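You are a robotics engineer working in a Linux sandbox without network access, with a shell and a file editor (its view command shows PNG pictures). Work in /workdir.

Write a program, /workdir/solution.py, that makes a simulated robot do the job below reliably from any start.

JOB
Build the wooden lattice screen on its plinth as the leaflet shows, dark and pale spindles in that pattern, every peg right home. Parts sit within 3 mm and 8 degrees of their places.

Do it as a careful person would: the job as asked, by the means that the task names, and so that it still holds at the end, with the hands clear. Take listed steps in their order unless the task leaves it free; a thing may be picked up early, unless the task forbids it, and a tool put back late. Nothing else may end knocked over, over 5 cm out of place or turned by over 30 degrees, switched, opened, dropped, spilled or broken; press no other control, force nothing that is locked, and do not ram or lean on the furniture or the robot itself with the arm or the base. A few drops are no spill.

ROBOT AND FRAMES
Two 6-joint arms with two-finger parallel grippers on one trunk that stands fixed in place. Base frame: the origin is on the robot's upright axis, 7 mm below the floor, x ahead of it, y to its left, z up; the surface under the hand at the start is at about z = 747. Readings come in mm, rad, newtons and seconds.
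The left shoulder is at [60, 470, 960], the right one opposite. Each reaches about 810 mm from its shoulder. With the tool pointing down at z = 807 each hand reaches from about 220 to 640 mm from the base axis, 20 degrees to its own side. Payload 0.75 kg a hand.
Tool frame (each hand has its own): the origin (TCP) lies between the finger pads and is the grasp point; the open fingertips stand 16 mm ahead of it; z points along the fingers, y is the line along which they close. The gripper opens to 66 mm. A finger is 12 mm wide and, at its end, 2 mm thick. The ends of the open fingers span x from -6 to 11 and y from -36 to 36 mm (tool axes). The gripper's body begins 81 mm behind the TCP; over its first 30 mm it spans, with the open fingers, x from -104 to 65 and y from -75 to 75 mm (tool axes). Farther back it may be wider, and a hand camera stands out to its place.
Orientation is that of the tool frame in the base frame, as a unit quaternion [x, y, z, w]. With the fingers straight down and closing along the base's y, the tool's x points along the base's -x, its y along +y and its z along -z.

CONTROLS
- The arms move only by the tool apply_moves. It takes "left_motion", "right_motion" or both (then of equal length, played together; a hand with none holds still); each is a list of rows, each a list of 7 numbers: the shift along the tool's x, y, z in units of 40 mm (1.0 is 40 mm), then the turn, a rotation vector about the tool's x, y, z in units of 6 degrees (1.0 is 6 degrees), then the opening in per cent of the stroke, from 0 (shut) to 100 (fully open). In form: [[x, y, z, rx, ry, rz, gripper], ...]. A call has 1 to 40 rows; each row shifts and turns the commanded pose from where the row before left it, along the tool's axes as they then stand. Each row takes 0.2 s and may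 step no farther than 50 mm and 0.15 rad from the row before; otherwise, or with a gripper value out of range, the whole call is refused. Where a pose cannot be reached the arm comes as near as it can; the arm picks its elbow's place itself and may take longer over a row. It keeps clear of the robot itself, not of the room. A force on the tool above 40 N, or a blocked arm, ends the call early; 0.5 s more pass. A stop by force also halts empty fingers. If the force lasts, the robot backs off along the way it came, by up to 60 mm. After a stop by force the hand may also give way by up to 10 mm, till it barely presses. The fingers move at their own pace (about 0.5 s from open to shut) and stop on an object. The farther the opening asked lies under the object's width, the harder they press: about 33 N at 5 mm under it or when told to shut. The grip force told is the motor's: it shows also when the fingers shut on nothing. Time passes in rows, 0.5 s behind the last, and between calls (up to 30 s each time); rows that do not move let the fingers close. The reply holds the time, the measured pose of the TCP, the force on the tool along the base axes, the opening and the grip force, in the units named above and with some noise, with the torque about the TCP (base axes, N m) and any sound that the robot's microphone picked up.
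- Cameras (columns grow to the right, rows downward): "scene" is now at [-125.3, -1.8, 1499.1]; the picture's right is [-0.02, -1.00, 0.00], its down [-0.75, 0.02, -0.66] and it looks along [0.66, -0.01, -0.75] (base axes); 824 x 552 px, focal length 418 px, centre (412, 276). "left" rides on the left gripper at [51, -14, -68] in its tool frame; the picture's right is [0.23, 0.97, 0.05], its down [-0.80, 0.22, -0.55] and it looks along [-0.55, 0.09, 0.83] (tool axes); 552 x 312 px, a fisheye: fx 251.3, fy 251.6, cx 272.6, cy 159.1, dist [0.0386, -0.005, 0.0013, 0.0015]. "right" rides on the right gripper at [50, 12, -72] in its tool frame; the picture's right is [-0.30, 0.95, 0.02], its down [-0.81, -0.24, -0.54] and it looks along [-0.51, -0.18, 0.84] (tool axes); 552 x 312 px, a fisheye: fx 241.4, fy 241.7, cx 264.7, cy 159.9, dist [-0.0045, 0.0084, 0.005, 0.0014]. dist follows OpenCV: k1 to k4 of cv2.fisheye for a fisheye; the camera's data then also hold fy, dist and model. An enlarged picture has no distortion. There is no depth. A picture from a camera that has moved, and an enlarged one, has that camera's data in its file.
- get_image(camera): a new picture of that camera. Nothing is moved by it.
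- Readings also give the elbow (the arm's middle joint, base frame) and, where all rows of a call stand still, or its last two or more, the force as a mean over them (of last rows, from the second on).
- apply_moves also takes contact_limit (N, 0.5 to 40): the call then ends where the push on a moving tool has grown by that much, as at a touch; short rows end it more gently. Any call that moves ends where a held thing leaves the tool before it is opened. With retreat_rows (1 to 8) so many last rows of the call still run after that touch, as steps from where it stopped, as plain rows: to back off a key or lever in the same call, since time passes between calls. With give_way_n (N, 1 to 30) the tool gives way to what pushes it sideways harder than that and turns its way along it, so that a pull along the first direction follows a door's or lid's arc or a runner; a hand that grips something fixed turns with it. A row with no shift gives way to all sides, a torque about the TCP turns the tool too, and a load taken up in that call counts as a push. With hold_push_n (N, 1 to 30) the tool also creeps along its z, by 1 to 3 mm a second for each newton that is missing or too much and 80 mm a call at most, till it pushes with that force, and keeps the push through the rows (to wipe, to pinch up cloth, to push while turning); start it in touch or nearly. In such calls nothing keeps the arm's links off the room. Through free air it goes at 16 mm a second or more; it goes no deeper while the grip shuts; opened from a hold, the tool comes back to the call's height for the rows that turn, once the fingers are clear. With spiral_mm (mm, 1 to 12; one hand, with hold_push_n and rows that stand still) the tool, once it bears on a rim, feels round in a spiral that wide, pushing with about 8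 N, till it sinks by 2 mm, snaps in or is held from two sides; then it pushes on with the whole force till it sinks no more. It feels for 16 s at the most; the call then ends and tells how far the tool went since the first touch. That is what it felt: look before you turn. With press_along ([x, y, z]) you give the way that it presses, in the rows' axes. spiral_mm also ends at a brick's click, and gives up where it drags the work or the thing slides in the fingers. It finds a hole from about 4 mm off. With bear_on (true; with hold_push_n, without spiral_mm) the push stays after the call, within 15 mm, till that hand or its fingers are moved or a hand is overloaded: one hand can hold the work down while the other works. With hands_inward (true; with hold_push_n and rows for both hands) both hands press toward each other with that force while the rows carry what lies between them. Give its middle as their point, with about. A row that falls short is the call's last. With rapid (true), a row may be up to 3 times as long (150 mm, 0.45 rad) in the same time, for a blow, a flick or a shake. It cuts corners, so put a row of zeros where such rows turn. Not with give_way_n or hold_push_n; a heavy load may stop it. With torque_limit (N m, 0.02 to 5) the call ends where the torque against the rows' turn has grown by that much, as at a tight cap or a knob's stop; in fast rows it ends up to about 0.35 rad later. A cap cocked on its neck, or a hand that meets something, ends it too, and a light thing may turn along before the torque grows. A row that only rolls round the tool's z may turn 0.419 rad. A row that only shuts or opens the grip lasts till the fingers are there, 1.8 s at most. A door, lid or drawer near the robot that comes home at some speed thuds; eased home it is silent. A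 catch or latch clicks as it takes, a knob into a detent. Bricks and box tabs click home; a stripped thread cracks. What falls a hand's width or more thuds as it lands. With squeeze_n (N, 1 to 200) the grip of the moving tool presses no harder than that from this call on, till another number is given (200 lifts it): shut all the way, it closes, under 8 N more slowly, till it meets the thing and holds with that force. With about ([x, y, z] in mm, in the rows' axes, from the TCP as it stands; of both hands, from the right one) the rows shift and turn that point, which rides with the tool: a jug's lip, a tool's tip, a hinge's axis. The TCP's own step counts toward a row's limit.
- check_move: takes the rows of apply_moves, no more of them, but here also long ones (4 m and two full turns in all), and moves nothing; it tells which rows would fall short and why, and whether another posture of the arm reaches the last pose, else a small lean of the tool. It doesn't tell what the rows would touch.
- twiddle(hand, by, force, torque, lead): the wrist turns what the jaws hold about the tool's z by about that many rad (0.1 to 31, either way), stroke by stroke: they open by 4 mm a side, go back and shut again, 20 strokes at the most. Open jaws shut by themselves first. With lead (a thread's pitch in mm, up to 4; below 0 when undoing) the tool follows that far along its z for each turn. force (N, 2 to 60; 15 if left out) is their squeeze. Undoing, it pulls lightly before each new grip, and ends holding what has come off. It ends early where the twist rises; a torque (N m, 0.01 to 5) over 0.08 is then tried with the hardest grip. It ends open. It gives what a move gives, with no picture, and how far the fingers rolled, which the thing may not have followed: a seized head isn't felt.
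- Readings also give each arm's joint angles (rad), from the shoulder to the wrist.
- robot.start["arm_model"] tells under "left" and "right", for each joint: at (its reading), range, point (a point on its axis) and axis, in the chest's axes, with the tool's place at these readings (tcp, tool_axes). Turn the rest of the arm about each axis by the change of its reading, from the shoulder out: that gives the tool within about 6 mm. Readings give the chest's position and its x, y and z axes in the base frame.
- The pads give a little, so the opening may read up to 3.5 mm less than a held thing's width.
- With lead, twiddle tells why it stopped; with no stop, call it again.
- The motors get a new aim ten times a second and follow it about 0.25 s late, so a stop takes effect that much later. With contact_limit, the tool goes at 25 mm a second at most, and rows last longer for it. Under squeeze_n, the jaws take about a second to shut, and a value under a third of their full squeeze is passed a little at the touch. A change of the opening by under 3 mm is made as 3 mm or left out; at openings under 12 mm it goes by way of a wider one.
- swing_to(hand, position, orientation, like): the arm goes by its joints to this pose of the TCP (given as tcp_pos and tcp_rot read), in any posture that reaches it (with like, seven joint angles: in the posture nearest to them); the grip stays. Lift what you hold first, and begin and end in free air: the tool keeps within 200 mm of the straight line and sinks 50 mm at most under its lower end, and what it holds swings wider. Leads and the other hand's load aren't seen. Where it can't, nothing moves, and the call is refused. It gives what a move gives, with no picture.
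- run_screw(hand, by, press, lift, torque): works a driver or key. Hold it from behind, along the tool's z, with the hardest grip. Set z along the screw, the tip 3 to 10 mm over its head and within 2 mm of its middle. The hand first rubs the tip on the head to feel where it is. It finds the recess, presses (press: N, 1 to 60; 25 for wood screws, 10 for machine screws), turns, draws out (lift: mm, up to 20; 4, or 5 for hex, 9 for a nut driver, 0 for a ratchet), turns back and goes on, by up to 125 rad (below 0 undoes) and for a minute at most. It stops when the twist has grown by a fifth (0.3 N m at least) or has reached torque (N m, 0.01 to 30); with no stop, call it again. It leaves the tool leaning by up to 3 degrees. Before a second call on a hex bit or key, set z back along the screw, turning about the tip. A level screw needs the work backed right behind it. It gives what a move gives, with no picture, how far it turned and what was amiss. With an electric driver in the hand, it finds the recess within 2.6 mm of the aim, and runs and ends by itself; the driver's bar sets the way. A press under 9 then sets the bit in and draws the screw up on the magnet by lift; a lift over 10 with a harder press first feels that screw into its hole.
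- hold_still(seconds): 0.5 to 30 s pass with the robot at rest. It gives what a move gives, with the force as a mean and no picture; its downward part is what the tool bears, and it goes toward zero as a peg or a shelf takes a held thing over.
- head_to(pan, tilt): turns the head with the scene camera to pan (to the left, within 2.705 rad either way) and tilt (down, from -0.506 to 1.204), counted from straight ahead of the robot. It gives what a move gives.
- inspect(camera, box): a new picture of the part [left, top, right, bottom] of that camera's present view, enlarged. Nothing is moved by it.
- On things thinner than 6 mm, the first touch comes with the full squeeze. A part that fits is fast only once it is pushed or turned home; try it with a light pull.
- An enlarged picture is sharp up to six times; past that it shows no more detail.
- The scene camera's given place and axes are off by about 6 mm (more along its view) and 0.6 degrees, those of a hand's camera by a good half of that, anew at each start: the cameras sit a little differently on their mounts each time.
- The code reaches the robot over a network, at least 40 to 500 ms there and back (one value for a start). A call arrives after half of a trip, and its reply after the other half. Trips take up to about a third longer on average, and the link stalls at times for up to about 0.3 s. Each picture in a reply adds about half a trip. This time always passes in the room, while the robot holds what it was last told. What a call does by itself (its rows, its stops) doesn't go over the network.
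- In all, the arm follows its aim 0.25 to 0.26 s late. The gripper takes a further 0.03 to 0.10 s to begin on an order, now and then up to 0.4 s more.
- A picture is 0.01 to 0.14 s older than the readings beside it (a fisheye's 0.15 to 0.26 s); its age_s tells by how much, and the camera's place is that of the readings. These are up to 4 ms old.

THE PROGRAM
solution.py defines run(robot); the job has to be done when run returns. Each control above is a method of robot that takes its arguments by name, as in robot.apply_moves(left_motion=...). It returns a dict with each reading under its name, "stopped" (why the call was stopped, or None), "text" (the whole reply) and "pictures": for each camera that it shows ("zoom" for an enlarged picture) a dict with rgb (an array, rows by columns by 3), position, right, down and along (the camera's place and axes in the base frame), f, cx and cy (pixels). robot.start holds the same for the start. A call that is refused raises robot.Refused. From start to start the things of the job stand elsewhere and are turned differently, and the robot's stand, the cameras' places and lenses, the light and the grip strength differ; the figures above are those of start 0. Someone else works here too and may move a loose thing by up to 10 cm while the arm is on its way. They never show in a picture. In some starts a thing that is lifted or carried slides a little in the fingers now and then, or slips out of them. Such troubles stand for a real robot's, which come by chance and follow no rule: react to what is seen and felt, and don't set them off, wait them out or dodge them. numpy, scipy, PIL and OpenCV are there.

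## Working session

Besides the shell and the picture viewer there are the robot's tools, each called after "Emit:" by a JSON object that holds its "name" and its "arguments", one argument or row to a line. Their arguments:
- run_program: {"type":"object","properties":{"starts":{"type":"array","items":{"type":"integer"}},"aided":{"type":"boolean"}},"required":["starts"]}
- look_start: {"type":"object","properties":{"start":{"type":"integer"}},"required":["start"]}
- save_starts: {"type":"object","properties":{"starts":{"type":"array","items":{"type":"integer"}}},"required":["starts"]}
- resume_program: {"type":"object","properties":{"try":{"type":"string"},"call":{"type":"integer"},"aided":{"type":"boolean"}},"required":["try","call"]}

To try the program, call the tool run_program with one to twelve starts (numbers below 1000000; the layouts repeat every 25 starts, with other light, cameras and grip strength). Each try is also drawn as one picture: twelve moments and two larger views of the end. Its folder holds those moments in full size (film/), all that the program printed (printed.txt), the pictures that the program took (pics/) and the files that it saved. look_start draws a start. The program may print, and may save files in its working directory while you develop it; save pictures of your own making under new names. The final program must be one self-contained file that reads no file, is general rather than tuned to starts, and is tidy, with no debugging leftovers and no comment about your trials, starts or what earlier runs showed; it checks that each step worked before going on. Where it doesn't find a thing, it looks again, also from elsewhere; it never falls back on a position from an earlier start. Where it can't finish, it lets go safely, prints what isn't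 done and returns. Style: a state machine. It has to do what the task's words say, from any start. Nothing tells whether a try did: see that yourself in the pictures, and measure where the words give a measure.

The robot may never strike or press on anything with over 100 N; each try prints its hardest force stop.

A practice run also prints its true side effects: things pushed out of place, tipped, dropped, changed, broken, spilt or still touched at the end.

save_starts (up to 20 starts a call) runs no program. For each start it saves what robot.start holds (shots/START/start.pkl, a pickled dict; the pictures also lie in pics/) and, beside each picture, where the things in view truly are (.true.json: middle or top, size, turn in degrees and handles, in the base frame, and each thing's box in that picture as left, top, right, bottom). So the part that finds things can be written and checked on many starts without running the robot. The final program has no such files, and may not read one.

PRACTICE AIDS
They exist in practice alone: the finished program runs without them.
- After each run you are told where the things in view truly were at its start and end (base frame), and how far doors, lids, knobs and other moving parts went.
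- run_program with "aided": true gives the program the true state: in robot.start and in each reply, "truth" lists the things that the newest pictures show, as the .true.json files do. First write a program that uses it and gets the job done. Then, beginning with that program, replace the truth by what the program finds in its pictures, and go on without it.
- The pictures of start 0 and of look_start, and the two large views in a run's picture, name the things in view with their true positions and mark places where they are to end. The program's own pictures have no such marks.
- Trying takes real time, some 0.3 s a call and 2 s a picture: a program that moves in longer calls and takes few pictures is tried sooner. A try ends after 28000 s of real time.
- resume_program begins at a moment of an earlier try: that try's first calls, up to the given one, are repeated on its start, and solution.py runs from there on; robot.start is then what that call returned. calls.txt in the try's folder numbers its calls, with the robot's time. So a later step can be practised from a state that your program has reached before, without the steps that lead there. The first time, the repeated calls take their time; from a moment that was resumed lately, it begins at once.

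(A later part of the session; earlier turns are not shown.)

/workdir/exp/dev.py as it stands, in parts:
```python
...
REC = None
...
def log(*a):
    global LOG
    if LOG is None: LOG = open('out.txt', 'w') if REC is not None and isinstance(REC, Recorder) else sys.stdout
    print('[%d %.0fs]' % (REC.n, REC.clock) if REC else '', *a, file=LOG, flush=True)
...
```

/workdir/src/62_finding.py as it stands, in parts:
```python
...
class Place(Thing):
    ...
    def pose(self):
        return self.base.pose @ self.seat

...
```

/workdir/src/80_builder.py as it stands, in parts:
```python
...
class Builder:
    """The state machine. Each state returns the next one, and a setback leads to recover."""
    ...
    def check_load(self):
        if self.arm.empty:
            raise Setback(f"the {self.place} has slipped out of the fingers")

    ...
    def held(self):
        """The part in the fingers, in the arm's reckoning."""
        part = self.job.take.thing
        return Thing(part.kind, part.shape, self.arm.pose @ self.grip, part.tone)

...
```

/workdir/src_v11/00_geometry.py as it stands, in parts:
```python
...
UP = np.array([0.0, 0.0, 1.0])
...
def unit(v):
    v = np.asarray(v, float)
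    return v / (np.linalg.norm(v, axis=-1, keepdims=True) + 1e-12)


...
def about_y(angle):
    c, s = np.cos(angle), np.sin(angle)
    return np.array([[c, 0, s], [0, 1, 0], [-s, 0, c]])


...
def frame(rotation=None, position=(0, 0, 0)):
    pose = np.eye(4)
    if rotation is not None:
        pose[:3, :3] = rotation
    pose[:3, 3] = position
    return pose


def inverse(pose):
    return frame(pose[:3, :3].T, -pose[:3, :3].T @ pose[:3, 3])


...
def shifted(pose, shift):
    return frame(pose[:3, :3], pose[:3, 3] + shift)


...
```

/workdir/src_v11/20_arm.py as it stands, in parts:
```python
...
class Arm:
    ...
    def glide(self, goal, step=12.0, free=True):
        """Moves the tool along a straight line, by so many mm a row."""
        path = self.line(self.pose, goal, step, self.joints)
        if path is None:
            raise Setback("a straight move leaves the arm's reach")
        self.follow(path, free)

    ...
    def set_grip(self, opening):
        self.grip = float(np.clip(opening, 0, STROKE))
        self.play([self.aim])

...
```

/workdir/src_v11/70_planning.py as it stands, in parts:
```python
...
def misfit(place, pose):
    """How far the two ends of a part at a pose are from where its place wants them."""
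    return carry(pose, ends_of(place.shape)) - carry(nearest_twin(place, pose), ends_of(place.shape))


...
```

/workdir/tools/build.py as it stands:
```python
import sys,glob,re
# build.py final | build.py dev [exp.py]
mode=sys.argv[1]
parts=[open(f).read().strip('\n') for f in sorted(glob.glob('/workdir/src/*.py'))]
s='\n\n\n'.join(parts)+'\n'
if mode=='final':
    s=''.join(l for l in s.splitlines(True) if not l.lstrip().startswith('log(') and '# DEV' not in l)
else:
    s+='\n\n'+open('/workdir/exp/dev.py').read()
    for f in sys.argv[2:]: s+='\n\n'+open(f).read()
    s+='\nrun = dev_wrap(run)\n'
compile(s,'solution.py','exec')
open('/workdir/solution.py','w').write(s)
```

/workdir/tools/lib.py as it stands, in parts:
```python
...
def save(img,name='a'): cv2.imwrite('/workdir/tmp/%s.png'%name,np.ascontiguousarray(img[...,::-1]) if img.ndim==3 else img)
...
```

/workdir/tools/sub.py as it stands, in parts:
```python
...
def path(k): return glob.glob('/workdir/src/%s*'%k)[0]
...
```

```bash
cd /workdir && cat src/70_planning.py
```

```text
# ---------------------------------------------------------------- planning

FAR = 32.0
PINCH = frame(position=(3, 0, 10))
JOINT_SPARE = np.array([0.1, 0.1, 0.18, 0.15, 0.15, 0.15])
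HALF_TURNS = np.array([np.diag((x, y, x * y, 1.0)) for x, y in ((1, 1), (-1, -1), (1, -1), (-1, 1))])
TWINS = {"spindle": np.array([frame(about_z(k * np.pi / 18)) @ flip for k in range(36) for flip in HALF_TURNS[::2]]),
         "bar": HALF_TURNS, "rail": HALF_TURNS, "crest": HALF_TURNS[:2], "stile": HALF_TURNS[:1]}


def nearest_twin(thing, pose):
    """Of the poses that look the same as a thing's, the one nearest to a pose."""
    if thing.kind == "spindle":
        axis = thing.pose[:3, 2] * np.sign(thing.pose[:3, 2] @ pose[:3, 2])
        across = np.cross(pose[:3, 2], axis)
        return frame(turn(unit(across) * np.arcsin(min(norm(across), 1))) @ pose[:3, :3], thing.pose[:3, 3])
    return max((thing.pose @ twin for twin in TWINS[thing.kind]), key=lambda twin: (twin * pose)[:3, :3].sum())


def misfit(place, pose):
    """How far the two ends of a part at a pose are from where its place wants them."""
    return carry(pose, ends_of(place.shape)) - carry(nearest_twin(place, pose), ends_of(place.shape))


def seen_misfit(place, pose, view):
    """A misfit in which the line of sight, along which a view errs most, counts less."""
    misses, ray = misfit(place, pose), unit(place.middle - view.eye)
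    return misses - 0.6 * np.outer(misses @ ray, ray)


@functools.lru_cache(maxsize=None)
def gripper_balls(opening):
    """Balls (middle and radius) that cover the gripper, in the tool frame."""
    roots = [(0, side * (opening / 2 + 13), -55, 25, 13, 17) for side in (-1, 1)]
    balls = [(*point, 9.0) for point in box_points(np.vstack([GRIPPER_BOXES[:4], roots]) - [0, 0, 0, 5, 5, 5], 18)]
    for back in (1, 5, 10, 16, 23, 31, 40, 50, 61, 73):
        radius = 1 + 0.155 * back
        for x, side in itertools.product(np.linspace(-1.5 - 0.3 * back, 8 + 0.08 * back, 4), (-1, 1)):
            balls.append((x, side * (opening / 2 + 0.1 * back + radius), 17 - back, radius))
    return np.array(balls + [(0, 0, -160, 44), (0, 0, -200, 48)])


def tool_balls(arm, load):
    """Balls that cover a gripper and the points of its load, in the tool frame."""
    return np.vstack([gripper_balls(round(arm.opening)), np.c_[load, np.full(len(load), 2.0)]])


def carry_balls(pose, balls):
    return np.c_[carry(pose, balls[:, :3]), balls[:, 3]]


def arm_balls(arm, q, riding):
    """Balls that cover the forearm and those that ride with the tool, in the base frame."""
    elbow, wrist, _, tool = arm.links(q)
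    return np.vstack([carry_balls(tool, riding), np.c_[np.linspace(wrist, elbow, 8), np.full(8, 42)]])


class Obstacles:
    """Things as boxes, rounded for spindles, that an arm keeps clear of."""

    def __init__(self, things):
        self.axes = np.float32([thing.pose[:3, :3] for thing in things for _ in thing.shape.boxes])
        self.middles = np.float32(np.vstack([carry(thing.pose, thing.shape.boxes[:, :3]) for thing in things]))
        self.halves = np.float32(np.vstack([thing.shape.boxes[:, 3:] for thing in things]))
        round_ones = np.float32([thing.kind == "spindle" for thing in things for _ in thing.shape.boxes])
        self.rounding = 0.75 * round_ones * self.halves.min(1)
        extents = (np.abs(self.axes) * self.halves[:, None]).sum(2) + FAR
        self.lows, self.highs = self.middles - extents, self.middles + extents

    def distances(self, points, which):
        """How far points, given as columns, lie outside some of the boxes."""
        rounding = self.rounding[which, None]
        inner = self.axes[which].transpose(0, 2, 1) @ (points - self.middles[which, :, None])
        x, y, z = beyond = (np.abs(inner) - (self.halves[which] - rounding)[..., None]).transpose(1, 0, 2)
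        return np.sqrt(sum(np.maximum(beyond, 0) ** 2)) + np.minimum(np.maximum(np.maximum(x, y), z), 0) - rounding

    def clearance(self, balls):
        """The least gap between some balls and the boxes, up to FAR."""
        bunches = np.resize(np.float32(balls), (len(balls) // 32 + 1, 32, 4)).transpose(0, 2, 1).copy()
        bunches[-1] = balls[np.arange(-32, 0) % len(balls)].T
        points, radii = bunches[:, :3], bunches[:, 3:]
        near = ((points - radii).min(2)[:, None] < self.highs) & ((points + radii).max(2)[:, None] > self.lows)
        bunch, box = np.nonzero(near.all(2))
        return (self.distances(points[bunch], box) - radii[bunch, 0]).min(initial=FAR)


class Hold:
    """A way to hold a part: the tool's pose in the part's frame. A skew turns the fingers off the part's faces."""

    def __init__(self, tool, width, cost=0.0, skew=(0, 0, 0)):
        self.square = tool
        self.tool = tool @ PINCH @ frame(turn(np.radians(skew))) @ inverse(PINCH)
        self.width, self.cost, self.skewed = width, cost, any(skew)


def holds_for(part):
    """The ways in which a part may be held."""
    kind, shape = part.kind, part.shape

    def hold(point, width, lean, cost, yaw=0.0, short=0.0, skew=(0, 0, 0)):
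        """The tool leans (degrees) from the part's -z, in a plane turned about z by yaw, and stops short by so much."""
        axes = about_x(QUARTER * part.toppled) @ about_z(yaw) @ about_y(np.radians(180 - lean))
        pinch = frame(axes, shape.scale * np.array(point))
        made = Hold(pinch @ inverse(shifted(PINCH, short * UP)), shape.scale * width, cost, skew)
        made.name = (point, lean, round(np.degrees(yaw)), short, sum(skew))  # DEV
        return made

    if kind == "spindle":
        leans = (0, 12, 24, 33, 40, 46, 52, 60, 70, 85, -15, -30, -45, -60, -80)
        costs = {lean: ((abs(lean) - 35) / 40) ** 2 + 0.5 * (lean < 0) for lean in leans}
        return [hold((0, 0, 0), 20.8, lean, costs[lean] + cost, 0, short, (0, 0, skew))
                for short, skew, cost in ((0, 0, 0), (4, 0, 1.5), (3, -25, 3), (3, 25, 3))
                for lean in leans if abs(lean) > 1.5 * abs(skew)]
    if kind == "stile":
        return [hold((0, 0, z), 24, lean, ((lean + 15) / 60) ** 2 + (lean > 10) + k % 2, QUARTER * k)
                for z in (142, 105) for k in range(4) for lean in (0, 20, 35, 50, 70, -12, -24, -36, -50, -65, -80)
                if k % 2 == 0 or abs(lean) >= 45]
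    width, points = {"bar": (20, [(x, 11) for x in COLUMNS]), "rail": (24, [(x, 11) for x in range(-100, 101, 20)]),
                     "crest": (14, [(0, 35), (-12, 31), (12, 31), (-54, 27), (54, 27), (-96, 21), (96, 21)])}[kind]
    if part.toppled:
        width, points = {"bar": (20, [(x, 10) for x in COLUMNS]), "rail": (18, [(x, 9) for x in (-52, 0, 52)]),
                         "crest": (51.5, [(0, 25.75)])}[kind]
    return [hold((x, 0, z), width, lean, (x / 55) ** 2 + (lean / 60) ** 2 + abs(skew) / 5, skew=(skew, 0, 0))
            for x, z in points for lean in (0, 12, 22, 30, 36, 42, 50, 60, 70, -15, -30, -45, -60)
            for skew in (0, -12, 12, -24, 24)]


def awkwardness(q):
    """The cost of a posture: the elbow should be bent, and the wrist bent and not wound up."""
    if q is None or (q < JOINT_LOW + JOINT_SPARE).any() or (q > JOINT_HIGH - JOINT_SPARE).any():
        return np.inf
    return (max(1.3 - q[2], 0) / 0.35) ** 2 + (max(0.45 - abs(q[4]), 0) / 0.17) ** 2 + 0.08 * (q[3] ** 2 + q[5] ** 2)


def tightness(room):
    """The cost of having only so much room."""
    return 3 * np.exp((2 - room) / 4) if room > 1 else np.inf


class Stance:
    """An arm at a part, with the fingers open round it, and the postures by which hand and part come and go."""

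    def __init__(self, arm, thing, hold, twin):
        self.arm, self.thing, self.hold = arm, thing, hold
        self.relative = twin @ hold.tool
        self.tool = thing.pose @ self.relative
        self.joints = arm.reach(self.tool)
        self.cost = awkwardness(self.joints)
        if self.cost == np.inf:
            return
        if thing.kind == "stile" and thing.pose[2, 2] > 0.7:
            self.way_out = -64 * self.tool[:3, 2]
        else:
            self.way_out = 52 * unit(UP - self.tool[2, 1] * self.tool[:3, 1] - 0.3 * self.tool[:3, 2])
        self.hover = self.nearby(shifted(self.tool, self.way_out))
        self.cost = max(self.cost, awkwardness(self.hover)) + 3 * self.tool[2, 1] ** 2

    def nearby(self, tool):
        """The posture at a tool pose close by, or None if the wrist would have to flip or straighten on the way."""
        q, turned = self.arm.reach(tool, self.joints), norm(step_between(self.tool, tool)[3:])
        same_bend = q is not None and q[4] * np.sign(self.joints[4]) > 0.15
        return q if same_bend and np.abs(q - self.joints).max() < 0.75 + turned else None

    def crowding(self, obstacles):
        """Chooses how far the fingers open and from where the part comes. Returns the cost of the little room."""
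        options = []
        for play, graze, cost in ((14, 0, 0.0), (8, 0, 1.2), (8, 3.5, 3.0)):
            balls = gripper_balls(round(self.hold.width + play)).copy()
            balls[:, 3] += self.thing.margin * (balls[:, 2] < -20) - graze * (balls[:, 2] > 0)
            balls = arm_balls(self.arm, self.joints, balls)
            room = FAR
            for share in np.linspace(0, 1, 5):
                if room > 1:
                    room = min(room, obstacles.clearance(balls + np.r_[share * self.way_out, 0]))
            options.append((cost + tightness(room), self.hold.width + play))
            if min(options)[0] < cost + 1.2:
                break
        cost, self.opening = min(options)
        if cost == np.inf:
            return cost
        shut, wide, leads = gripper_balls(round(self.hold.width)), gripper_balls(60), []
        for k, q in enumerate(self.nearby(pose @ self.relative) for pose in self.thing.lead_ins):
            room = 0 if q is None else obstacles.clearance(arm_balls(self.arm, q, shut))
            leads.append(0.5 * awkwardness(q) + tightness(room) + 2 * (k // 2))
        self.lead_in = int(np.argmin(leads))
        own = Obstacles([self.thing]).clearance(carry_balls(self.tool, wide))
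        return cost + min(leads) + 0.7 * tightness(own)


def best_stance(arm, thing, hold, obstacles, shunned=()):
    """The cheapest stance at a part with a hold, or None. Those near a shunned tool pose cost more."""
    if hold.skewed and isinstance(thing, Place) and (thing.pegged or thing.roll > 0.3):
        return None
    tools = thing.pose @ TWINS[thing.kind] @ hold.tool
    likely = ((tools[:, 2, 2] < 0.15) & (np.abs(tools[:, 2, 1]) < 0.65 + 0.4 * thing.roll)
              & (norm(tools[:, :3, 3] - HAND * tools[:, :3, 2] - arm.shoulder) < 580))
    best, limit, stances = None, np.inf, [Stance(arm, thing, hold, twin) for twin in TWINS[thing.kind][likely]]
    for stance, tool in itertools.product(stances, shunned):
        stance.cost += 3 * np.exp(-norm(step_between(stance.tool, tool) / np.repeat([25, 0.7], 3)))
    for stance in sorted(stances, key=lambda stance: stance.cost):
        if stance.cost + 0.3 < limit:
            stance.cost += stance.crowding(obstacles)
            if stance.cost < limit:
                best, limit = stance, stance.cost
    return best


def open_places(part, mat, arms, things, count):
    """Places on the mat where a part may be set down for a while, near the arms and clear of the things.

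    There are up to so many for each way in which the part may rest. A toppled one is set on an edge, to tip upright.
    """
    if part.kind == "spindle":
        ways = [np.eye(3)] * 3 + [about_z(k * np.pi / 3) @ about_y(QUARTER) for k in range(3)]
    elif part.kind == "stile":
        ways = [about_z(k * np.pi / 4) @ about_x(roll) @ about_y(-QUARTER)
                for k in range(8) for roll in (-QUARTER, 0, QUARTER)]
    elif part.toppled:
        ways = [about_z(k * np.pi / 6) @ about_x(TIPPING[part.kind]) for k in range(12)] * 2
    else:
        ways = [about_z(k * np.pi / 8) for k in range(8)]
    spots = np.array([(u, v, 4.0 * part.toppled) for u in range(-230, 50, 15) for v in range(-360, 361, 15)])
    spots = spots[np.argsort(sum((norm(carry(mat.pose, spots) - arm.shoulder) - 400) ** 4 for arm in arms))]
    obstacles, chosen = Obstacles([thing for thing in things if thing.middle[2] > mat.z and thing is not part]), []
    for way in ways * count:
        rest = resting(part.shape, way)
        spines = spots[:, None] + np.linspace(*carry(rest, ends_of(part.shape)), 12)
        points = carry(mat.pose, spines)
        distances = obstacles.distances(np.float32(points.reshape(-1, 3).T), slice(None))
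        room = distances.min(0).reshape(len(spots), -1).min(1)
        room *= (np.abs(spines[..., :2]) < mat.HALF - 20).all((1, 2)) & (points[..., 0].min(1) > 240)
        for spot in spots[room > np.clip(room.max() - 4, 25, 37)]:
            if all(other is not way or norm(spot - taken) > 70 for other, taken in chosen):
                chosen.append((way, spot))
                break
    return [Place(part.kind, part.shape, part.tone, mat, shifted(resting(part.shape, way), spot))
            for way, spot in chosen]


class Transfer:
    """The first leg of the cheapest way by which the arms bring one of some parts to one of some places."""

    def __init__(self, arms, parts, places, things, shunned):
        holds = sorted(holds_for(parts[0]), key=lambda hold: hold.cost)
        self.grips, self.parts, self.onward = list(itertools.product(holds, arms)), parts, {}
        self.things, self.shunned, self.obstacles, self.stances = things, shunned, {}, {}
        self.cost, self.take, self.give = np.inf, None, None
        self.add_goals(dict.fromkeys(places, 0.0))

    def add_goals(self, onward):
        """Tries more places, each with the cost of going on from there."""
        self.onward |= onward
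        for goal, part in itertools.product(sorted(onward, key=onward.get), self.parts):
            cost, take, give = self.leg(part, goal, self.cost - onward[goal])
            if take is not None:
                self.cost, self.take, self.give = cost + onward[goal], take, give

    def add_stops(self, stops):
        """Tries stops at which the part is set down, to be taken on by another hold or the other arm."""
        onward = {}
        for stop, goal in itertools.product(stops, sorted(self.onward, key=self.onward.get)):
            spent = self.onward[goal] + stop.risk
            cost, give, _ = self.leg(goal, stop, onward.get(stop, self.cost - 0.5) - spent)
            if give is not None:
                onward[stop] = cost + spent
        self.add_goals(onward)

    def stance(self, thing, hold, arm):
        if thing not in self.obstacles:
            self.obstacles[thing] = Obstacles([other for other in self.things if [other] not in ([thing], self.parts)])
        if (thing, hold, arm) not in self.stances:
            self.stances[thing, hold, arm] = best_stance(arm, thing, hold, self.obstacles[thing], self.shunned)
        return self.stances[thing, hold, arm]

    def leg(self, one, other, limit):
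        """The cost of the cheapest grip that serves at two things, and its stances there, if it is under the limit."""
        best = (limit, None, None)
        for hold, arm in self.grips:
            first = hold.cost < best[0] and self.stance(one, hold, arm)
            second = first and hold.cost + first.cost < best[0] and self.stance(other, hold, arm)
            if second and hold.cost + first.cost + second.cost < best[0]:
                best = (hold.cost + first.cost + second.cost, first, second)
        return best


def route(arm, goal, obstacles, riding):
    """Postures by which an arm swings to a goal, raised at the shoulder as far as the obstacles demand."""
    ends = (tuple(arm.joints), tuple(goal))
    places = [arm_balls(arm, q, riding) for q in ends]
    rooms = [obstacles.clearance(balls) for balls in places]

    @functools.lru_cache(maxsize=None)
    def risk(start, end):
        """The cost of the room that is lacking on the way from one posture to another."""
        change, share, total = np.subtract(end, start), 0.0, 0.0
        length = np.abs(change) @ [600, 600, 450, 200, 200, 120]
        while share < 1 and total < 200 and length > 0:
            balls = arm_balls(arm, start + share * change, riding)
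            room = obstacles.clearance(balls)
            wanted = min(28, *(least - 2 + 0.25 * norm(balls - place).mean() for least, place in zip(rooms, places)))
            step = max(room, 8)
            total += max(np.exp(-room / 8) - np.exp(-wanted / 8), 0) * step
            share += step / length
        return total

    @functools.lru_cache(maxsize=None)
    def raised(end, steps):
        """A posture above an end, to the side from which it is best come at."""
        options = [tuple(end + 0.09 * steps * np.array([side, -1, 0, 0, 0, 0])) for side in (0, -0.4, 0.4)]
        return options[0] if risk(end, options[0]) < 1 else min(options, key=lambda q: risk(end, q))

    best, best_cost = None, np.inf
    for up, down in sorted(itertools.product((0, 1, 2, 3, 5, 7, 9), repeat=2), key=sum):
        cost = up + down + (up > 0) + (down > 0)
        if cost < best_cost:
            first, last = raised(ends[0], up), raised(ends[1], down)
            for leg in ((ends[0], first), (ends[1], last), (first, last)):
                cost += risk(*leg) if cost < best_cost else 0
        if cost < best_cost:
            best, best_cost = [first] * (up > 0) + [last] * (down > 0) + [ends[1]], cost
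    log("route", len(best), best_cost)
    return np.array(best)
```

```bash
cd /workdir && cat tools/rc.py; grep -n "def make_shapes" -A75 src/40_shapes.py | cut -d- -f2- | grep -n -i -E "stile|bar|tongue" 
```

```text
# rc.py run : where mosaics were taken
import sys,glob,os,json
d='runs/'+sys.argv[1]
C=[l.split() for l in open(d+'/calls.txt')]
fs=sorted(glob.glob(d+'/pics/*_zoom.png'),key=lambda f:int(os.path.basename(f).split('_')[0]))
ins=[c for c in C if c[3]=='inspect']
print(len(ins),len(fs))
k=0;run=0
for c in C:
    if c[3]=='inspect': run+=1;k+=1
    else:
        if run>=6: print('mosaic ends before call',c[0],c[1],'s; zoom index',k-run,run)
        run=0
if len(sys.argv)>2:
    from PIL import Image,ImageDraw
    idx=[int(a) for a in sys.argv[2:]]
    W=Image.new('RGB',(5*380,((len(idx)+4)//5)*255))
    for j,i in enumerate(idx):
        im=Image.open(fs[i]).convert('RGB'); im.thumbnail((380,255)); ImageDraw.Draw(im).text((4,4),'%d call %s %ss'%(i,ins[i][0],ins[i][1]),fill=(255,255,0)); W.paste(im,(j%5*380,j//5*255))
    W.save('tmp/a.png')
3:    shapes = {kind: Shape(scale) for kind in ("plinth", "spindle", "bar", "stile", "rail", "crest", "rack")}
4:    plinth, spindle, bar, stile, rail, crest, rack = shapes.values()
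16:        bar.add_block((x, 0, 10), (10, 10, 10))
18:        bar.add_block((x, 0, 10), (3.75, 3.75, 8))
19:    bar.add_holes(COLUMNS, 0, 20, 4.2)
20:    bar.add_box((0, 0, 10), (116, 8.5, 8.5))
21:    bar.blocks = np.vstack([bar.blocks, bar.boxes[-1]])
23:    stile.add_block((-3.5, 0, 80), (8.5, 12, 80))
25:        stile.add_block((8.5, y, 80), (3.5, 3.6, 80))
26:    joint = (np.abs(stile.edges[:, 0] - 5 * scale) < 0.01) & (np.abs(stile.edges[:, 1]) > 4 * scale)
27:    stile.edges = stile.edges[~joint]
28:    stile.add_turned([(160, 3.9), (186.75, 3.9), (188, 2.65), (188.01, 0)])
29:    stile.add_turned([(-12.01, 0), (-12, 3.6), (-10.75, 4.85), (0, 4.85)])
30:    stile.add_box((0, 0, 88), (4.5, 4.5, 100))
```

```bash
cd /workdir && python3 - <<'E'
import glob,os
from PIL import Image,ImageDraw
import numpy as np
fs=sorted(glob.glob('runs/040_start84/pics/*_zoom.png'),key=lambda f:int(os.path.basename(f).split('_')[0]))
for i in range(280,304): print(i,os.path.basename(fs[i]),Image.open(fs[i]).size)
E
```

```text
280 933_zoom.png (824, 552)
281 935_zoom.png (552, 552)
282 947_zoom.png (824, 552)
283 949_zoom.png (552, 552)
284 951_zoom.png (824, 552)
285 953_zoom.png (552, 552)
286 955_zoom.png (824, 552)
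287 957_zoom.png (552, 552)
288 966_zoom.png (824, 552)
289 968_zoom.png (552, 552)
290 972_zoom.png (552, 552)
291 973_zoom.png (824, 552)
292 976_zoom.png (824, 552)
293 977_zoom.png (824, 552)
294 978_zoom.png (824, 552)
295 979_zoom.png (824, 552)
296 980_zoom.png (824, 552)
297 981_zoom.png (824, 552)
298 982_zoom.png (824, 552)
299 983_zoom.png (824, 552)
300 984_zoom.png (824, 552)
301 985_zoom.png (824, 552)
302 989_zoom.png (552, 552)
303 992_zoom.png (552, 552)
```

```bash
cd /workdir && python3 - <<'E'
from PIL import Image
import numpy as np
W=Image.new('RGB',(1648,1104))
for k,n in enumerate((955,966,973)):
    a=np.array(Image.open('runs/040_start84/pics/%d_zoom.png'%n).convert('RGB'))/255.
    W.paste(Image.fromarray((a**0.65*255).astype('uint8')),(k%2*824,k//2*552))
for k,n in enumerate((968,972)):
    a=np.array(Image.open('runs/040_start84/pics/%d_zoom.png'%n).convert('RGB').resize((412,412)))/255.
    W.paste(Image.fromarray((a**0.65*255).astype('uint8')),(824+412*k,552))
W.save('tmp/a.png')
E
grep -n "" runs/040_start84/calls.txt | sed -n 1,3p; awk '$3=="" {next} {print}' runs/040_start84/calls.txt | awk 'BEGIN{k=-1} $4=="inspect"{k++} k>=286 && k<=291 {print}' | cut -c1-160
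```

```text
1:1 1.5 s swing_to
2:2 3.6 s swing_to
3:3 5.0 s swing_to
903 1129.7 s inspect
904 1130.9 s hold_still
905 1131.1 s inspect
906 1132.8 s apply_moves
907 1133.6 s apply_moves
908 1134.5 s apply_moves
909 1135.4 s apply_moves
910 1136.2 s apply_moves
911 1137.1 s apply_moves
912 1138.6 s apply_moves
913 1140.0 s apply_moves
914 1140.2 s inspect
915 1141.4 s hold_still
916 1141.6 s inspect
917 1142.8 s apply_moves
918 1145.1 s apply_moves
919 1146.4 s hold_still
920 1146.5 s inspect
921 1146.7 s inspect
922 1153.0 s apply_moves
923 1153.9 s swing_to
```

View /workdir/tmp/a.png

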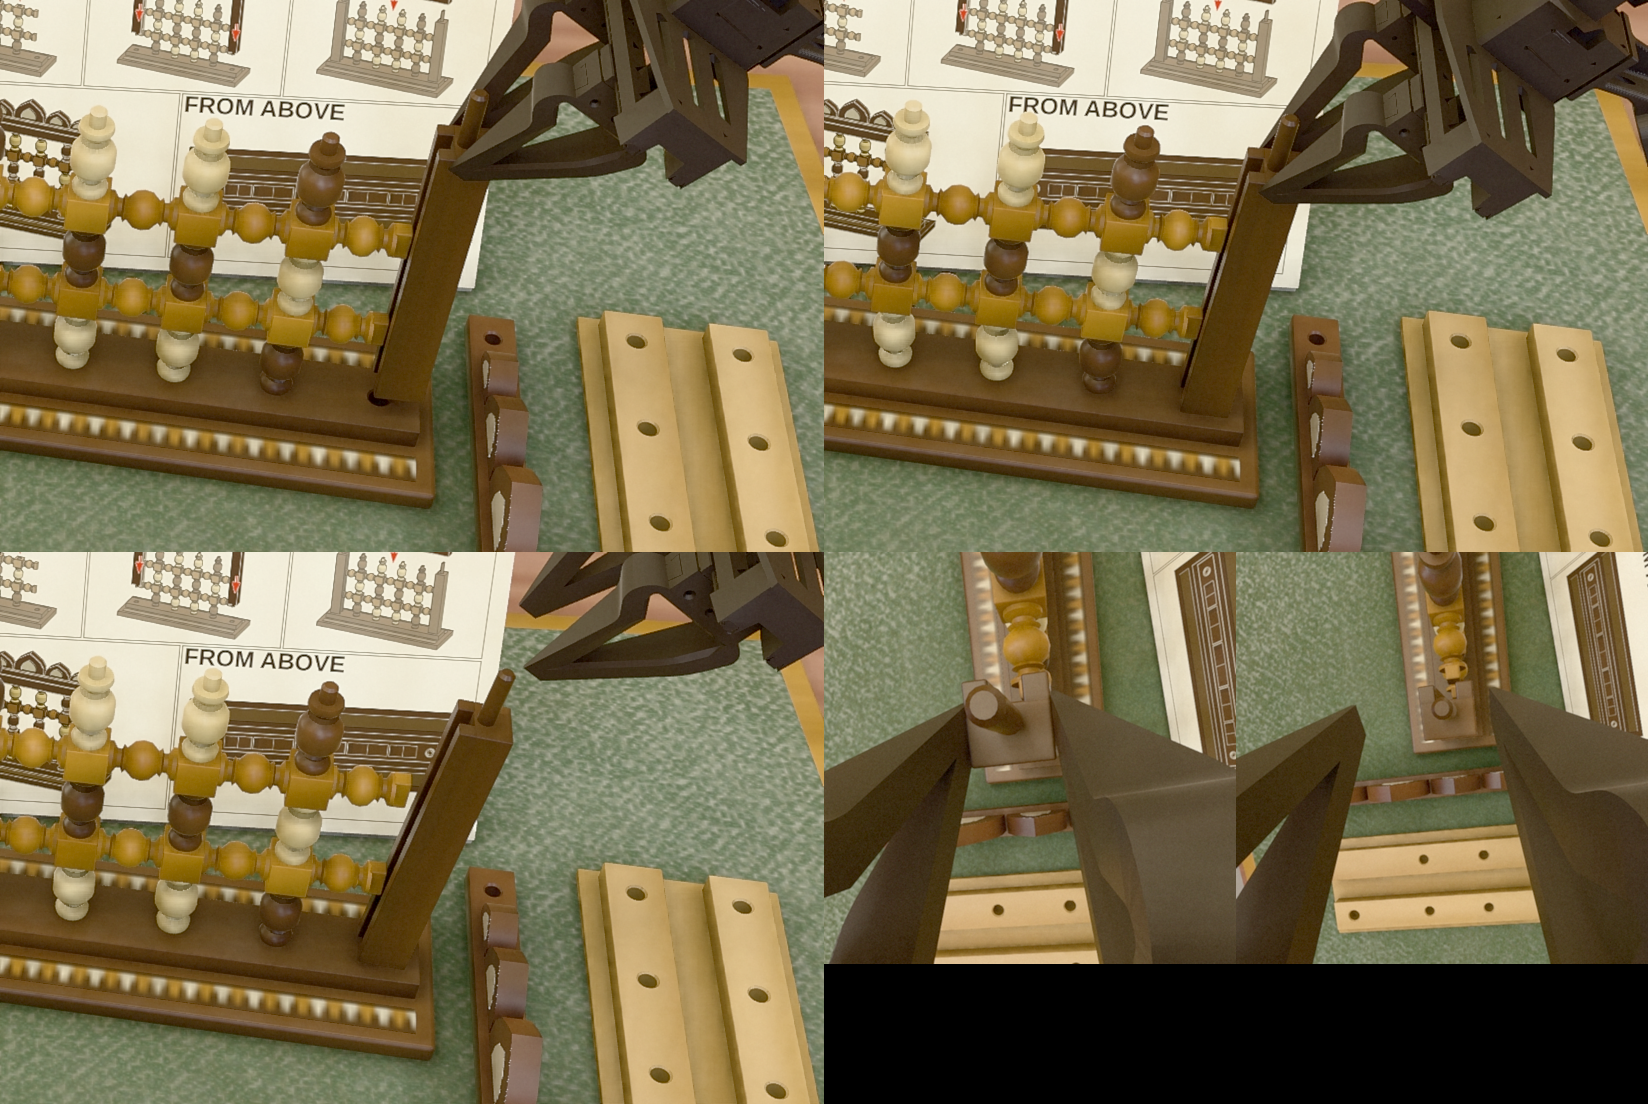

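```bash
cd /workdir && cat > exp/u3.py <<'E'
# practice only: tip stiles in their holes / drop the second one, to exercise the recovery
Builder.reseated=False
K=int(os.getcwd().split('start')[-1]) if 'start' in os.getcwd() else 0
MODES={0:'AA',1:'BB',2:'AC',3:'BC'}[K%4]
DONE=set()
_release=Builder.release; _lift=Builder.lift
def release(b):
    place=b.place
    if place.tongued and id(place) not in DONE:
        DONE.add(id(place)); n=sum(t.kind=='stile' for t in b.bench.built); mode=MODES[n]
        foot=inverse(b.error)@place.pose@frame(position=(-8,0,0))
        goal=foot@frame(about_y(-np.radians(9.5)),(0,0,1.0))@inverse(foot)@b.arm.pose
        b.arm.glide(goal,2,False)
        log('EXP tipped',mode,misfit(place,b.error@b.held.pose).ravel())
        b.reseated=mode=='B'
    return _release(b)
def lift(b):
    n=sum(t.kind=='stile' for t in b.bench.built)
    if b.job.take.thing.kind=='stile' and n==1 and MODES[1]=='C' and 'C' not in DONE:
        DONE.add('C'); b.arm.glide(shifted(b.arm.pose,42*UP),10)
        b.arm.glide(shifted(b.arm.pose,25*unit((b.bench.mat.pose[:3,3]-[100,0,0]-b.arm.pose[:3,3])*[1,1,0])),10)
        b.arm.set_grip(66); b.bench.robot.hold_still(seconds=1.5); b.arm.glide(shifted(b.arm.pose,20*UP),10); b.arm.set_grip(0); log('EXP dropped'); b.check_load()
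    return _lift(b)
release.__name__='release'; Builder.release=release; Builder.lift=lift
_check=Builder.check
def check(b):
    if b.place.kind=='stile': log('EXP truth',[t for t in (REC.truth or []) if 'stile' in str(t)[:60]])
    return _check(b)
Builder.check=check
E
python3 tools/build.py dev exp/u3.py && python3 tools/names.py
```

```text
undefined set()
attrs ['__dict__', '__module__', 'add', 'apply_moves', 'basename', 'default_rng', 'flush', 'format_exc', 'get_image', 'head_to', 'hold_still', 'inspect', 'solve', 'stdout', 'svd', 'swing_to']
unused ['persistent_id', 'persistent_load', '__call__', '__getattr__', 'resume', 'TS', '__str__']
```

Emit:
{"name": "run_program", "arguments": {
  "starts": [8,9,10,11,12,13,18,19],
  "aided": true
}}

```text
start 8: the program ran to its end; ended at 1167 s after 927 calls; force stops 0; side effects: none; picture: runs/041_start8/film.png
truly, at the start (base frame, mm): screen plinth middle [559.0, 45.0, 758.0], turned -97.0 degrees; grooved stile middle [396.0, 317.0, 852.0], turned 77.0 degrees; grooved stile middle [481.0, -301.0, 852.0], turned 139.0 degrees; dark spindle middle [432.0, -269.0, 775.0], turned 36.0 degrees; pale spindle middle [372.0, 341.0, 780.0], turned -9.0 degrees; pale spindle middle [441.0, 442.0, 775.0], turned 110.0 degrees; dark spindle middle [523.0, -369.0, 775.0], turned 136.0 degrees; turned bar middle [338.0, 36.0, 756.0], turned -74.0 degrees; pale spindle middle [382.0, -298.0, 775.0], turned 48.0 degrees; dark spindle middle [617.0, 434.0, 756.0], turned 14.0 degrees; dark spindle middle [480.0, -215.0, 775.0], turned 57.0 degrees; pale spindle middle [475.0, 372.0, 783.0], turned 91.0 degrees; turned bar middle [415.0, 8.0, 756.0], turned -70.0 degrees; dark spindle middle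 [559.0, -285.0, 783.0], turned 125.0 degrees; pale spindle middle [535.0, 373.0, 783.0], turned 91.0 degrees; pale spindle middle [589.0, -343.0, 775.0], turned 22.0 degrees
truly, at the end (base frame, mm): screen plinth middle [559.0, 44.0, 758.0], turned -97.0 degrees; grooved stile middle [575.0, 173.0, 859.0], turned -98.0 degrees; grooved stile middle [543.0, -85.0, 859.0], turned 85.0 degrees; dark spindle middle [555.0, 18.0, 849.0], turned 70.0 degrees; pale spindle middle [555.0, 18.0, 909.0], turned 14.0 degrees; pale spindle middle [555.0, 18.0, 789.0], turned 39.0 degrees; dark spindle middle [549.0, -33.0, 789.0], turned 128.0 degrees; turned bar middle [559.0, 44.0, 819.0], turned -97.0 degrees; pale spindle middle [549.0, -33.0, 849.0], turned 33.0 degrees; dark spindle middle [562.0, 70.0, 849.0], turned -83.0 degrees; dark spindle middle [568.0, 121.0, 909.0], turned -152.0 degrees; pale spindle middle [569.0, 121.0, 849.0], turned 125.0 degrees; turned bar middle [559.0, 44.0, 879.0], turned -97.0 degrees; dark spindle middle [549.0, -33.0, 909.0], turned 58.0 degrees; pale spindle middle [562.0, 70.0, 789.0], turned 125.0 degrees; pale spindle middle [562.0, 69.0, 909.0], turned 98.0 degrees
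The lattice screen is built.

start 9: the program ran to its end; ended at 1342 s after 1003 calls; force stops 0; side effects: none; picture: runs/041_start9/film.png
truly, at the start (base frame, mm): screen plinth middle [515.0, -140.0, 765.0], turned -101.0 degrees; grooved stile middle [387.0, 217.0, 857.0], turned 75.0 degrees; grooved stile middle [335.0, -421.0, 857.0], turned -180.0 degrees; dark spindle middle [526.0, -457.0, 789.0], turned -93.0 degrees; pale spindle middle [338.0, 179.0, 763.0], turned 2.0 degrees; pale spindle middle [448.0, 285.0, 781.0], turned 177.0 degrees; dark spindle middle [413.0, -535.0, 781.0], turned 142.0 degrees; turned bar middle [265.0, -72.0, 763.0], turned -99.0 degrees; pale spindle middle [337.0, -518.0, 781.0], turned 19.0 degrees; dark spindle middle [395.0, 161.0, 781.0], turned 158.0 degrees; dark spindle middle [456.0, -419.0, 786.0], turned 141.0 degrees; pale spindle middle [487.0, 293.0, 763.0], turned 158.0 degrees; turned bar middle [371.0, -44.0, 763.0], turned -128.0 degrees; dark spindle middle [472.0, -370.0, 786.0], turned 19.0 degrees; pale spindle middle [459.0, 152.0, 781.0], turned -83.0 degrees; pale spindle middle [550.0, -485.0, 781.0], turned 146.0 degrees
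truly, at the end (base frame, mm): screen plinth middle [515.0, -141.0, 765.0], turned -100.0 degrees; grooved stile middle [537.0, -17.0, 863.0], turned -103.0 degrees; grooved stile middle [492.0, -266.0, 863.0], turned 81.0 degrees; dark spindle middle [501.0, -216.0, 796.0], turned -64.0 degrees; pale spindle middle [528.0, -67.0, 854.0], turned 106.0 degrees; pale spindle middle [519.0, -116.0, 912.0], turned -156.0 degrees; dark spindle middle [528.0, -67.0, 796.0], turned -79.0 degrees; turned bar middle [514.0, -141.0, 883.0], turned 80.0 degrees; pale spindle middle [510.0, -166.0, 796.0], turned 19.0 degrees; dark spindle middle [528.0, -67.0, 912.0], turned -12.0 degrees; dark spindle middle [510.0, -166.0, 854.0], turned 179.0 degrees; pale spindle middle [510.0, -166.0, 912.0], turned -85.0 degrees; turned bar middle [514.0, -141.0, 825.0], turned -100.0 degrees; dark spindle middle [519.0, -116.0, 854.0], turned -22.0 degrees; pale spindle middle [501.0, -216.0, 854.0], turned -92.0 degrees; pale spindle middle [519.0, -116.0, 796.0], turned -125.0 degrees
The lattice screen is built.

start 10: the program ran to its end; ended at 1867 s after 1056 calls; force stops 0; side effects: none; picture: runs/041_start10/film.png
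truly, at the start (base frame, mm): screen plinth middle [532.0, 62.0, 755.0], turned -83.0 degrees; grooved stile middle [346.0, 345.0, 845.0], turned 49.0 degrees; grooved stile middle [523.0, -305.0, 845.0], turned 84.0 degrees; dark spindle middle [426.0, -254.0, 771.0], turned -97.0 degrees; pale spindle middle [264.0, 351.0, 771.0], turned -68.0 degrees; pale spindle middle [475.0, 327.0, 776.0], turned 39.0 degrees; turned bar middle [326.0, 54.0, 753.0], turned -90.0 degrees; pale spindle middle [496.0, -338.0, 771.0], turned -32.0 degrees; dark spindle middle [499.0, 404.0, 770.0], turned -179.0 degrees; dark spindle middle [613.0, -221.0, 776.0], turned 61.0 degrees; pale spindle middle [421.0, 400.0, 779.0], turned 92.0 degrees; turned bar middle [407.0, 50.0, 753.0], turned 98.0 degrees; dark spindle middle [538.0, -264.0, 776.0], turned -170.0 degrees; pale spindle middle [449.0, 459.0, 753.0], turned -174.0 degrees; pale spindle middle [662.0, -320.0, 771.0], turned -160.0 degrees; dark spindle middle [538.0, 447.0, 754.0], turned 149.0 degrees
truly, at the end (base frame, mm): screen plinth middle [531.0, 63.0, 755.0], turned -83.0 degrees; grooved stile middle [516.0, 186.0, 852.0], turned -84.0 degrees; grooved stile middle [526.0, -388.0, 769.0], turned -59.0 degrees; dark spindle middle [541.0, -10.0, 786.0], turned -62.0 degrees; pale spindle middle [522.0, 137.0, 843.0], turned -18.0 degrees; pale spindle middle [534.0, 39.0, 786.0], turned 86.0 degrees; dark spindle middle [522.0, 137.0, 900.0], turned 82.0 degrees; turned bar middle [532.0, 63.0, 871.0], turned -83.0 degrees; pale spindle middle [541.0, -10.0, 843.0], turned 4.0 degrees; dark spindle middle [522.0, 137.0, 786.0], turned -178.0 degrees; dark spindle middle [528.0, 88.0, 843.0],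 turned 128.0 degrees; pale spindle middle [528.0, 88.0, 786.0], turned 119.0 degrees; turned bar middle [531.0, 63.0, 814.0], turned 97.0 degrees; dark spindle middle [541.0, -10.0, 900.0], turned -83.0 degrees; pale spindle middle [534.0, 38.0, 900.0], turned -108.0 degrees; pale spindle middle [528.0, 88.0, 900.0], turned -122.0 degrees
In state lift: the stile has slipped out of the fingers.
The screen is not finished. Not in place: stile, rail, crest

start 11: the program ran to its end; ended at 1626 s after 1234 calls; force stops 0; side effects: none; picture: runs/041_start11/film.png
truly, at the start (base frame, mm): screen plinth middle [563.0, 17.0, 760.0], turned -79.0 degrees; grooved stile middle [576.0, 361.0, 849.0], turned 39.0 degrees; grooved stile middle [531.0, -330.0, 849.0], turned 15.0 degrees; dark spindle middle [543.0, -244.0, 773.0], turned -142.0 degrees; pale spindle middle [395.0, 364.0, 776.0], turned -94.0 degrees; pale spindle middle [424.0, 418.0, 776.0], turned -127.0 degrees; dark spindle middle [590.0, -361.0, 776.0], turned -151.0 degrees; turned bar middle [388.0, -74.0, 758.0], turned 88.0 degrees; pale spindle middle [494.0, -375.0, 776.0], turned -78.0 degrees; dark spindle middle [411.0, 238.0, 764.0], turned -109.0 degrees; dark spindle middle [578.0, -245.0, 776.0], turned -19.0 degrees; pale spindle middle [545.0, 278.0, 781.0], turned -93.0 degrees; turned bar middle [453.0, -41.0, 758.0], turned 85.0 degrees; dark spindle middle [607.0, -321.0, 784.0], turned 96.0 degrees; pale spindle middle [448.0, 305.0, 781.0], turned 33.0 degrees; pale spindle middle [710.0, -369.0, 776.0], turned -143.0 degrees
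truly, at the end (base frame, mm): screen plinth middle [558.0, 22.0, 760.0], turned -79.0 degrees; grooved stile middle [534.0, 143.0, 856.0], turned -78.0 degrees; grooved stile middle [582.0, -99.0, 856.0], turned 103.0 degrees; dark spindle middle [544.0, 95.0, 904.0], turned 62.0 degrees; pale spindle middle [554.0, 46.0, 790.0], turned -84.0 degrees; pale spindle middle [544.0, 94.0, 847.0], turned 155.0 degrees; dark spindle middle [573.0, -51.0, 790.0], turned -179.0 degrees; turned bar middle [558.0, 22.0, 819.0], turned 101.0 degrees; pale spindle middle [563.0, -2.0, 790.0], turned -66.0 degrees; dark spindle middle [554.0, 46.0, 847.0], turned 107.0 degrees; dark spindle middle [573.0, -50.0, 904.0], turned -126.0 degrees; pale spindle middle [554.0, 46.0, 904.0], turned -154.0 degrees; turned bar middle [558.0, 22.0, 875.0], turned 101.0 degrees; dark spindle middle [563.0, -2.0, 847.0], turned 76.0 degrees; pale spindle middle [563.0, -2.0, 904.0], turned -12.0 degrees; pale spindle middle [573.0, -50.0, 847.0], turned -130.0 degrees
In state check: the stile does not sit right.
In state lift: the stile has slipped out of the fingers.
The lattice screen is built.

start 12: the program ran to its end; ended at 1558 s after 1021 calls; force stops 0; side effects: none; picture: runs/041_start12/film.png
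truly, at the start (base frame, mm): screen plinth middle [473.0, -196.0, 768.0], turned -108.0 degrees; grooved stile middle [646.0, 109.0, 856.0], turned -109.0 degrees; grooved stile middle [331.0, -510.0, 856.0], turned 59.0 degrees; dark spindle middle [505.0, -522.0, 788.0], turned 36.0 degrees; pale spindle middle [374.0, 183.0, 784.0], turned 36.0 degrees; pale spindle middle [511.0, 202.0, 784.0], turned 178.0 degrees; dark spindle middle [470.0, -486.0, 791.0], turned -178.0 degrees; turned bar middle [246.0, -318.0, 766.0], turned 81.0 degrees; pale spindle middle [313.0, -560.0, 784.0], turned 98.0 degrees; dark spindle middle [451.0, 123.0, 791.0], turned -109.0 degrees; dark spindle middle [460.0, -536.0, 791.0], turned 155.0 degrees; pale spindle middle [592.0, 126.0, 782.0], turned 165.0 degrees; turned bar middle [381.0, -211.0, 766.0], turned -106.0 degrees; dark spindle middle [429.0, -477.0, 782.0], turned -11.0 degrees; pale spindle middle [504.0, 105.0, 791.0], turned 91.0 degrees; pale spindle middle [476.0, -597.0, 766.0], turned 167.0 degrees
truly, at the end (base frame, mm): screen plinth middle [470.0, -200.0, 768.0], turned -108.0 degrees; grooved stile middle [507.0, -83.0, 863.0], turned -109.0 degrees; grooved stile middle [433.0, -317.0, 863.0], turned 72.0 degrees; dark spindle middle [477.0, -177.0, 854.0], turned 178.0 degrees; pale spindle middle [448.0, -271.0, 854.0], turned -42.0 degrees; pale spindle middle [478.0, -177.0, 911.0], turned 149.0 degrees; dark spindle middle [493.0, -130.0, 798.0], turned -125.0 degrees; turned bar middle [470.0, -200.0, 882.0], turned 72.0 degrees; pale spindle middle [478.0, -177.0, 798.0], turned 61.0 degrees; dark spindle middle [462.0, -224.0, 854.0], turned -97.0 degrees; dark spindle middle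 [448.0, -270.0, 798.0], turned -161.0 degrees; pale spindle middle [463.0, -224.0, 911.0], turned 119.0 degrees; turned bar middle [470.0, -200.0, 826.0], turned -108.0 degrees; dark spindle middle [448.0, -270.0, 911.0], turned -72.0 degrees; pale spindle middle [463.0, -224.0, 798.0], turned 44.0 degrees; pale spindle middle [492.0, -130.0, 854.0], turned 58.0 degrees
In state check: the stile does not sit right.
The lattice screen is built.

start 13: the program ran to its end; ended at 1122 s after 955 calls; force stops 0; side effects: none; picture: runs/041_start13/film.png
truly, at the start (base frame, mm): screen plinth middle [496.0, -4.0, 762.0], turned -82.0 degrees; grooved stile middle [403.0, 259.0, 856.0], turned -119.0 degrees; grooved stile middle [384.0, -377.0, 856.0], turned -86.0 degrees; dark spindle middle [583.0, -363.0, 787.0], turned 94.0 degrees; pale spindle middle [464.0, -371.0, 787.0], turned 171.0 degrees; pale spindle middle [456.0, 359.0, 779.0], turned 173.0 degrees; dark spindle middle [450.0, -431.0, 779.0], turned 102.0 degrees; turned bar middle [334.0, -68.0, 760.0], turned 90.0 degrees; pale spindle middle [548.0, -341.0, 784.0], turned 102.0 degrees; dark spindle middle [601.0, 281.0, 787.0], turned -159.0 degrees; dark spindle middle [454.0, -276.0, 779.0], turned -109.0 degrees; pale spindle middle [612.0, 238.0, 779.0], turned -128.0 degrees; turned bar middle [393.0, -13.0, 760.0], turned 91.0 degrees; dark spindle middle [595.0, 334.0, 787.0], turned -168.0 degrees; pale spindle middle [550.0, 304.0, 784.0], turned -113.0 degrees; pale spindle middle [585.0, -415.0, 779.0], turned -145.0 degrees
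truly, at the end (base frame, mm): screen plinth middle [494.0, -1.0, 762.0], turned -82.0 degrees; grooved stile middle [475.0, 127.0, 863.0], turned -83.0 degrees; grooved stile middle [513.0, -129.0, 863.0], turned 99.0 degrees; dark spindle middle [505.0, -78.0, 794.0], turned 161.0 degrees; pale spindle middle [498.0, -26.0, 913.0], turned 118.0 degrees; pale spindle middle [490.0, 25.0, 794.0], turned -150.0 degrees; dark spindle middle [497.0, -27.0, 853.0], turned 1.0 degrees; turned bar middle [494.0, -1.0, 824.0], turned 98.0 degrees; pale spindle middle [505.0, -78.0, 853.0], turned 142.0 degrees; dark spindle middle [483.0, 76.0, 794.0], turned 168.0 degrees; dark spindle middle [505.0, -78.0, 913.0], turned 156.0 degrees; pale spindle middle [482.0, 76.0, 853.0], turned -149.0 degrees; turned bar middle [494.0, -1.0, 883.0], turned 98.0 degrees; dark spindle middle [490.0, 24.0, 853.0], turned -171.0 degrees; pale spindle middle [490.0, 25.0, 913.0], turned -66.0 degrees; pale spindle middle [498.0, -26.0, 794.0], turned -137.0 degrees
In state check: the stile does not sit right.
In state carry: the rail has slipped out of the fingers.
The lattice screen is built.

start 18: the program ran to its end; ended at 1681 s after 1146 calls; force stops 0; side effects: none; picture: runs/041_start18/film.png
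truly, at the start (base frame, mm): screen plinth middle [422.0, 95.0, 762.0], turned -73.0 degrees; grooved stile middle [298.0, 371.0, 855.0], turned 112.0 degrees; grooved stile middle [315.0, -231.0, 855.0], turned -88.0 degrees; dark spindle middle [272.0, -226.0, 779.0], turned 117.0 degrees; pale spindle middle [232.0, 445.0, 779.0], turned 177.0 degrees; pale spindle middle [343.0, 516.0, 779.0], turned 178.0 degrees; dark spindle middle [353.0, -322.0, 779.0], turned -112.0 degrees; turned bar middle [253.0, 83.0, 760.0], turned -86.0 degrees; pale spindle middle [287.0, -336.0, 779.0], turned 62.0 degrees; dark spindle middle [457.0, 488.0, 760.0], turned 3.0 degrees; dark spindle middle [452.0, -215.0, 784.0], turned 156.0 degrees; pale spindle middle [337.0, 397.0, 784.0], turned -32.0 degrees; turned bar middle [308.0, 102.0, 760.0], turned -81.0 degrees; dark spindle middle [391.0, -262.0, 784.0], turned 54.0 degrees; pale spindle middle [351.0, 323.0, 768.0], turned -173.0 degrees; pale spindle middle [360.0, -204.0, 784.0], turned 35.0 degrees
truly, at the end (base frame, mm): screen plinth middle [420.0, 99.0, 762.0], turned -73.0 degrees; grooved stile middle [383.0, 222.0, 862.0], turned -73.0 degrees; grooved stile middle [457.0, -25.0, 862.0], turned 107.0 degrees; dark spindle middle [398.0, 173.0, 912.0], turned 172.0 degrees; pale spindle middle [413.0, 124.0, 793.0], turned -178.0 degrees; pale spindle middle [428.0, 74.0, 793.0], turned 178.0 degrees; dark spindle middle [428.0, 74.0, 853.0], turned 94.0 degrees; turned bar middle [420.0, 99.0, 882.0], turned -73.0 degrees; pale spindle middle [427.0, 74.0, 912.0], turned -89.0 degrees; dark spindle middle [398.0, 173.0, 793.0], turned 123.0 degrees; dark spindle middle [443.0, 25.0, 912.0],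 turned 122.0 degrees; pale spindle middle [398.0, 172.0, 853.0], turned -29.0 degrees; turned bar middle [420.0, 99.0, 823.0], turned -73.0 degrees; dark spindle middle [413.0, 123.0, 853.0], turned 15.0 degrees; pale spindle middle [413.0, 123.0, 912.0], turned 163.0 degrees; pale spindle middle [442.0, 24.0, 853.0], turned -178.0 degrees
In state check: the stile does not sit right.
In state lift: the stile has slipped out of the fingers.
In state try_again: the stile does not go home.
The lattice screen is built.

start 19: the program ran to its end; ended at 1367 s after 1200 calls; force stops 0; side effects: none; picture: runs/041_start19/film.png
truly, at the start (base frame, mm): screen plinth middle [403.0, -109.0, 760.0], turned -96.0 degrees; grooved stile middle [302.0, 198.0, 852.0], turned 94.0 degrees; grooved stile middle [288.0, -425.0, 852.0], turned -110.0 degrees; dark spindle middle [297.0, -265.0, 776.0], turned -131.0 degrees; pale spindle middle [270.0, 255.0, 776.0], turned 136.0 degrees; pale spindle middle [369.0, -445.0, 784.0], turned -137.0 degrees; dark spindle middle [414.0, -339.0, 758.0], turned -179.0 degrees; turned bar middle [231.0, -70.0, 758.0], turned 95.0 degrees; pale spindle middle [452.0, -414.0, 781.0], turned 109.0 degrees; dark spindle middle [236.0, 208.0, 776.0], turned 125.0 degrees; dark spindle middle [351.0, -355.0, 776.0], turned 153.0 degrees; pale spindle middle [435.0, 118.0, 776.0], turned -159.0 degrees; turned bar middle [283.0, -102.0, 758.0], turned 88.0 degrees; dark spindle middle [439.0, 196.0, 784.0], turned 12.0 degrees; pale spindle middle [368.0, 125.0, 776.0], turned -36.0 degrees; pale spindle middle [353.0, -417.0, 781.0], turned 179.0 degrees
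truly, at the end (base frame, mm): screen plinth middle [403.0, -110.0, 760.0], turned -96.0 degrees; grooved stile middle [417.0, 17.0, 859.0], turned -97.0 degrees; grooved stile middle [389.0, -237.0, 859.0], turned 84.0 degrees; dark spindle middle [411.0, -34.0, 791.0], turned -77.0 degrees; pale spindle middle [400.0, -135.0, 908.0], turned -121.0 degrees; pale spindle middle [395.0, -186.0, 849.0], turned -124.0 degrees; dark spindle middle [406.0, -84.0, 849.0], turned -12.0 degrees; turned bar middle [403.0, -110.0, 879.0], turned 84.0 degrees; pale spindle middle [406.0, -85.0, 791.0], turned 146.0 degrees; dark spindle middle [395.0, -186.0, 908.0], turned 161.0 degrees; dark spindle middle [395.0, -186.0, 791.0], turned -85.0 degrees; pale spindle middle [411.0, -34.0, 849.0], turned 144.0 degrees; turned bar middle [403.0, -110.0, 820.0], turned 84.0 degrees; dark spindle middle [400.0, -135.0, 849.0], turned -26.0 degrees; pale spindle middle [401.0, -135.0, 791.0], turned -11.0 degrees; pale spindle middle [406.0, -84.0, 908.0], turned 126.0 degrees
In state check: the stile is not where it was let go.
In state lift: the stile has slipped out of the fingers.
The lattice screen is built.
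```

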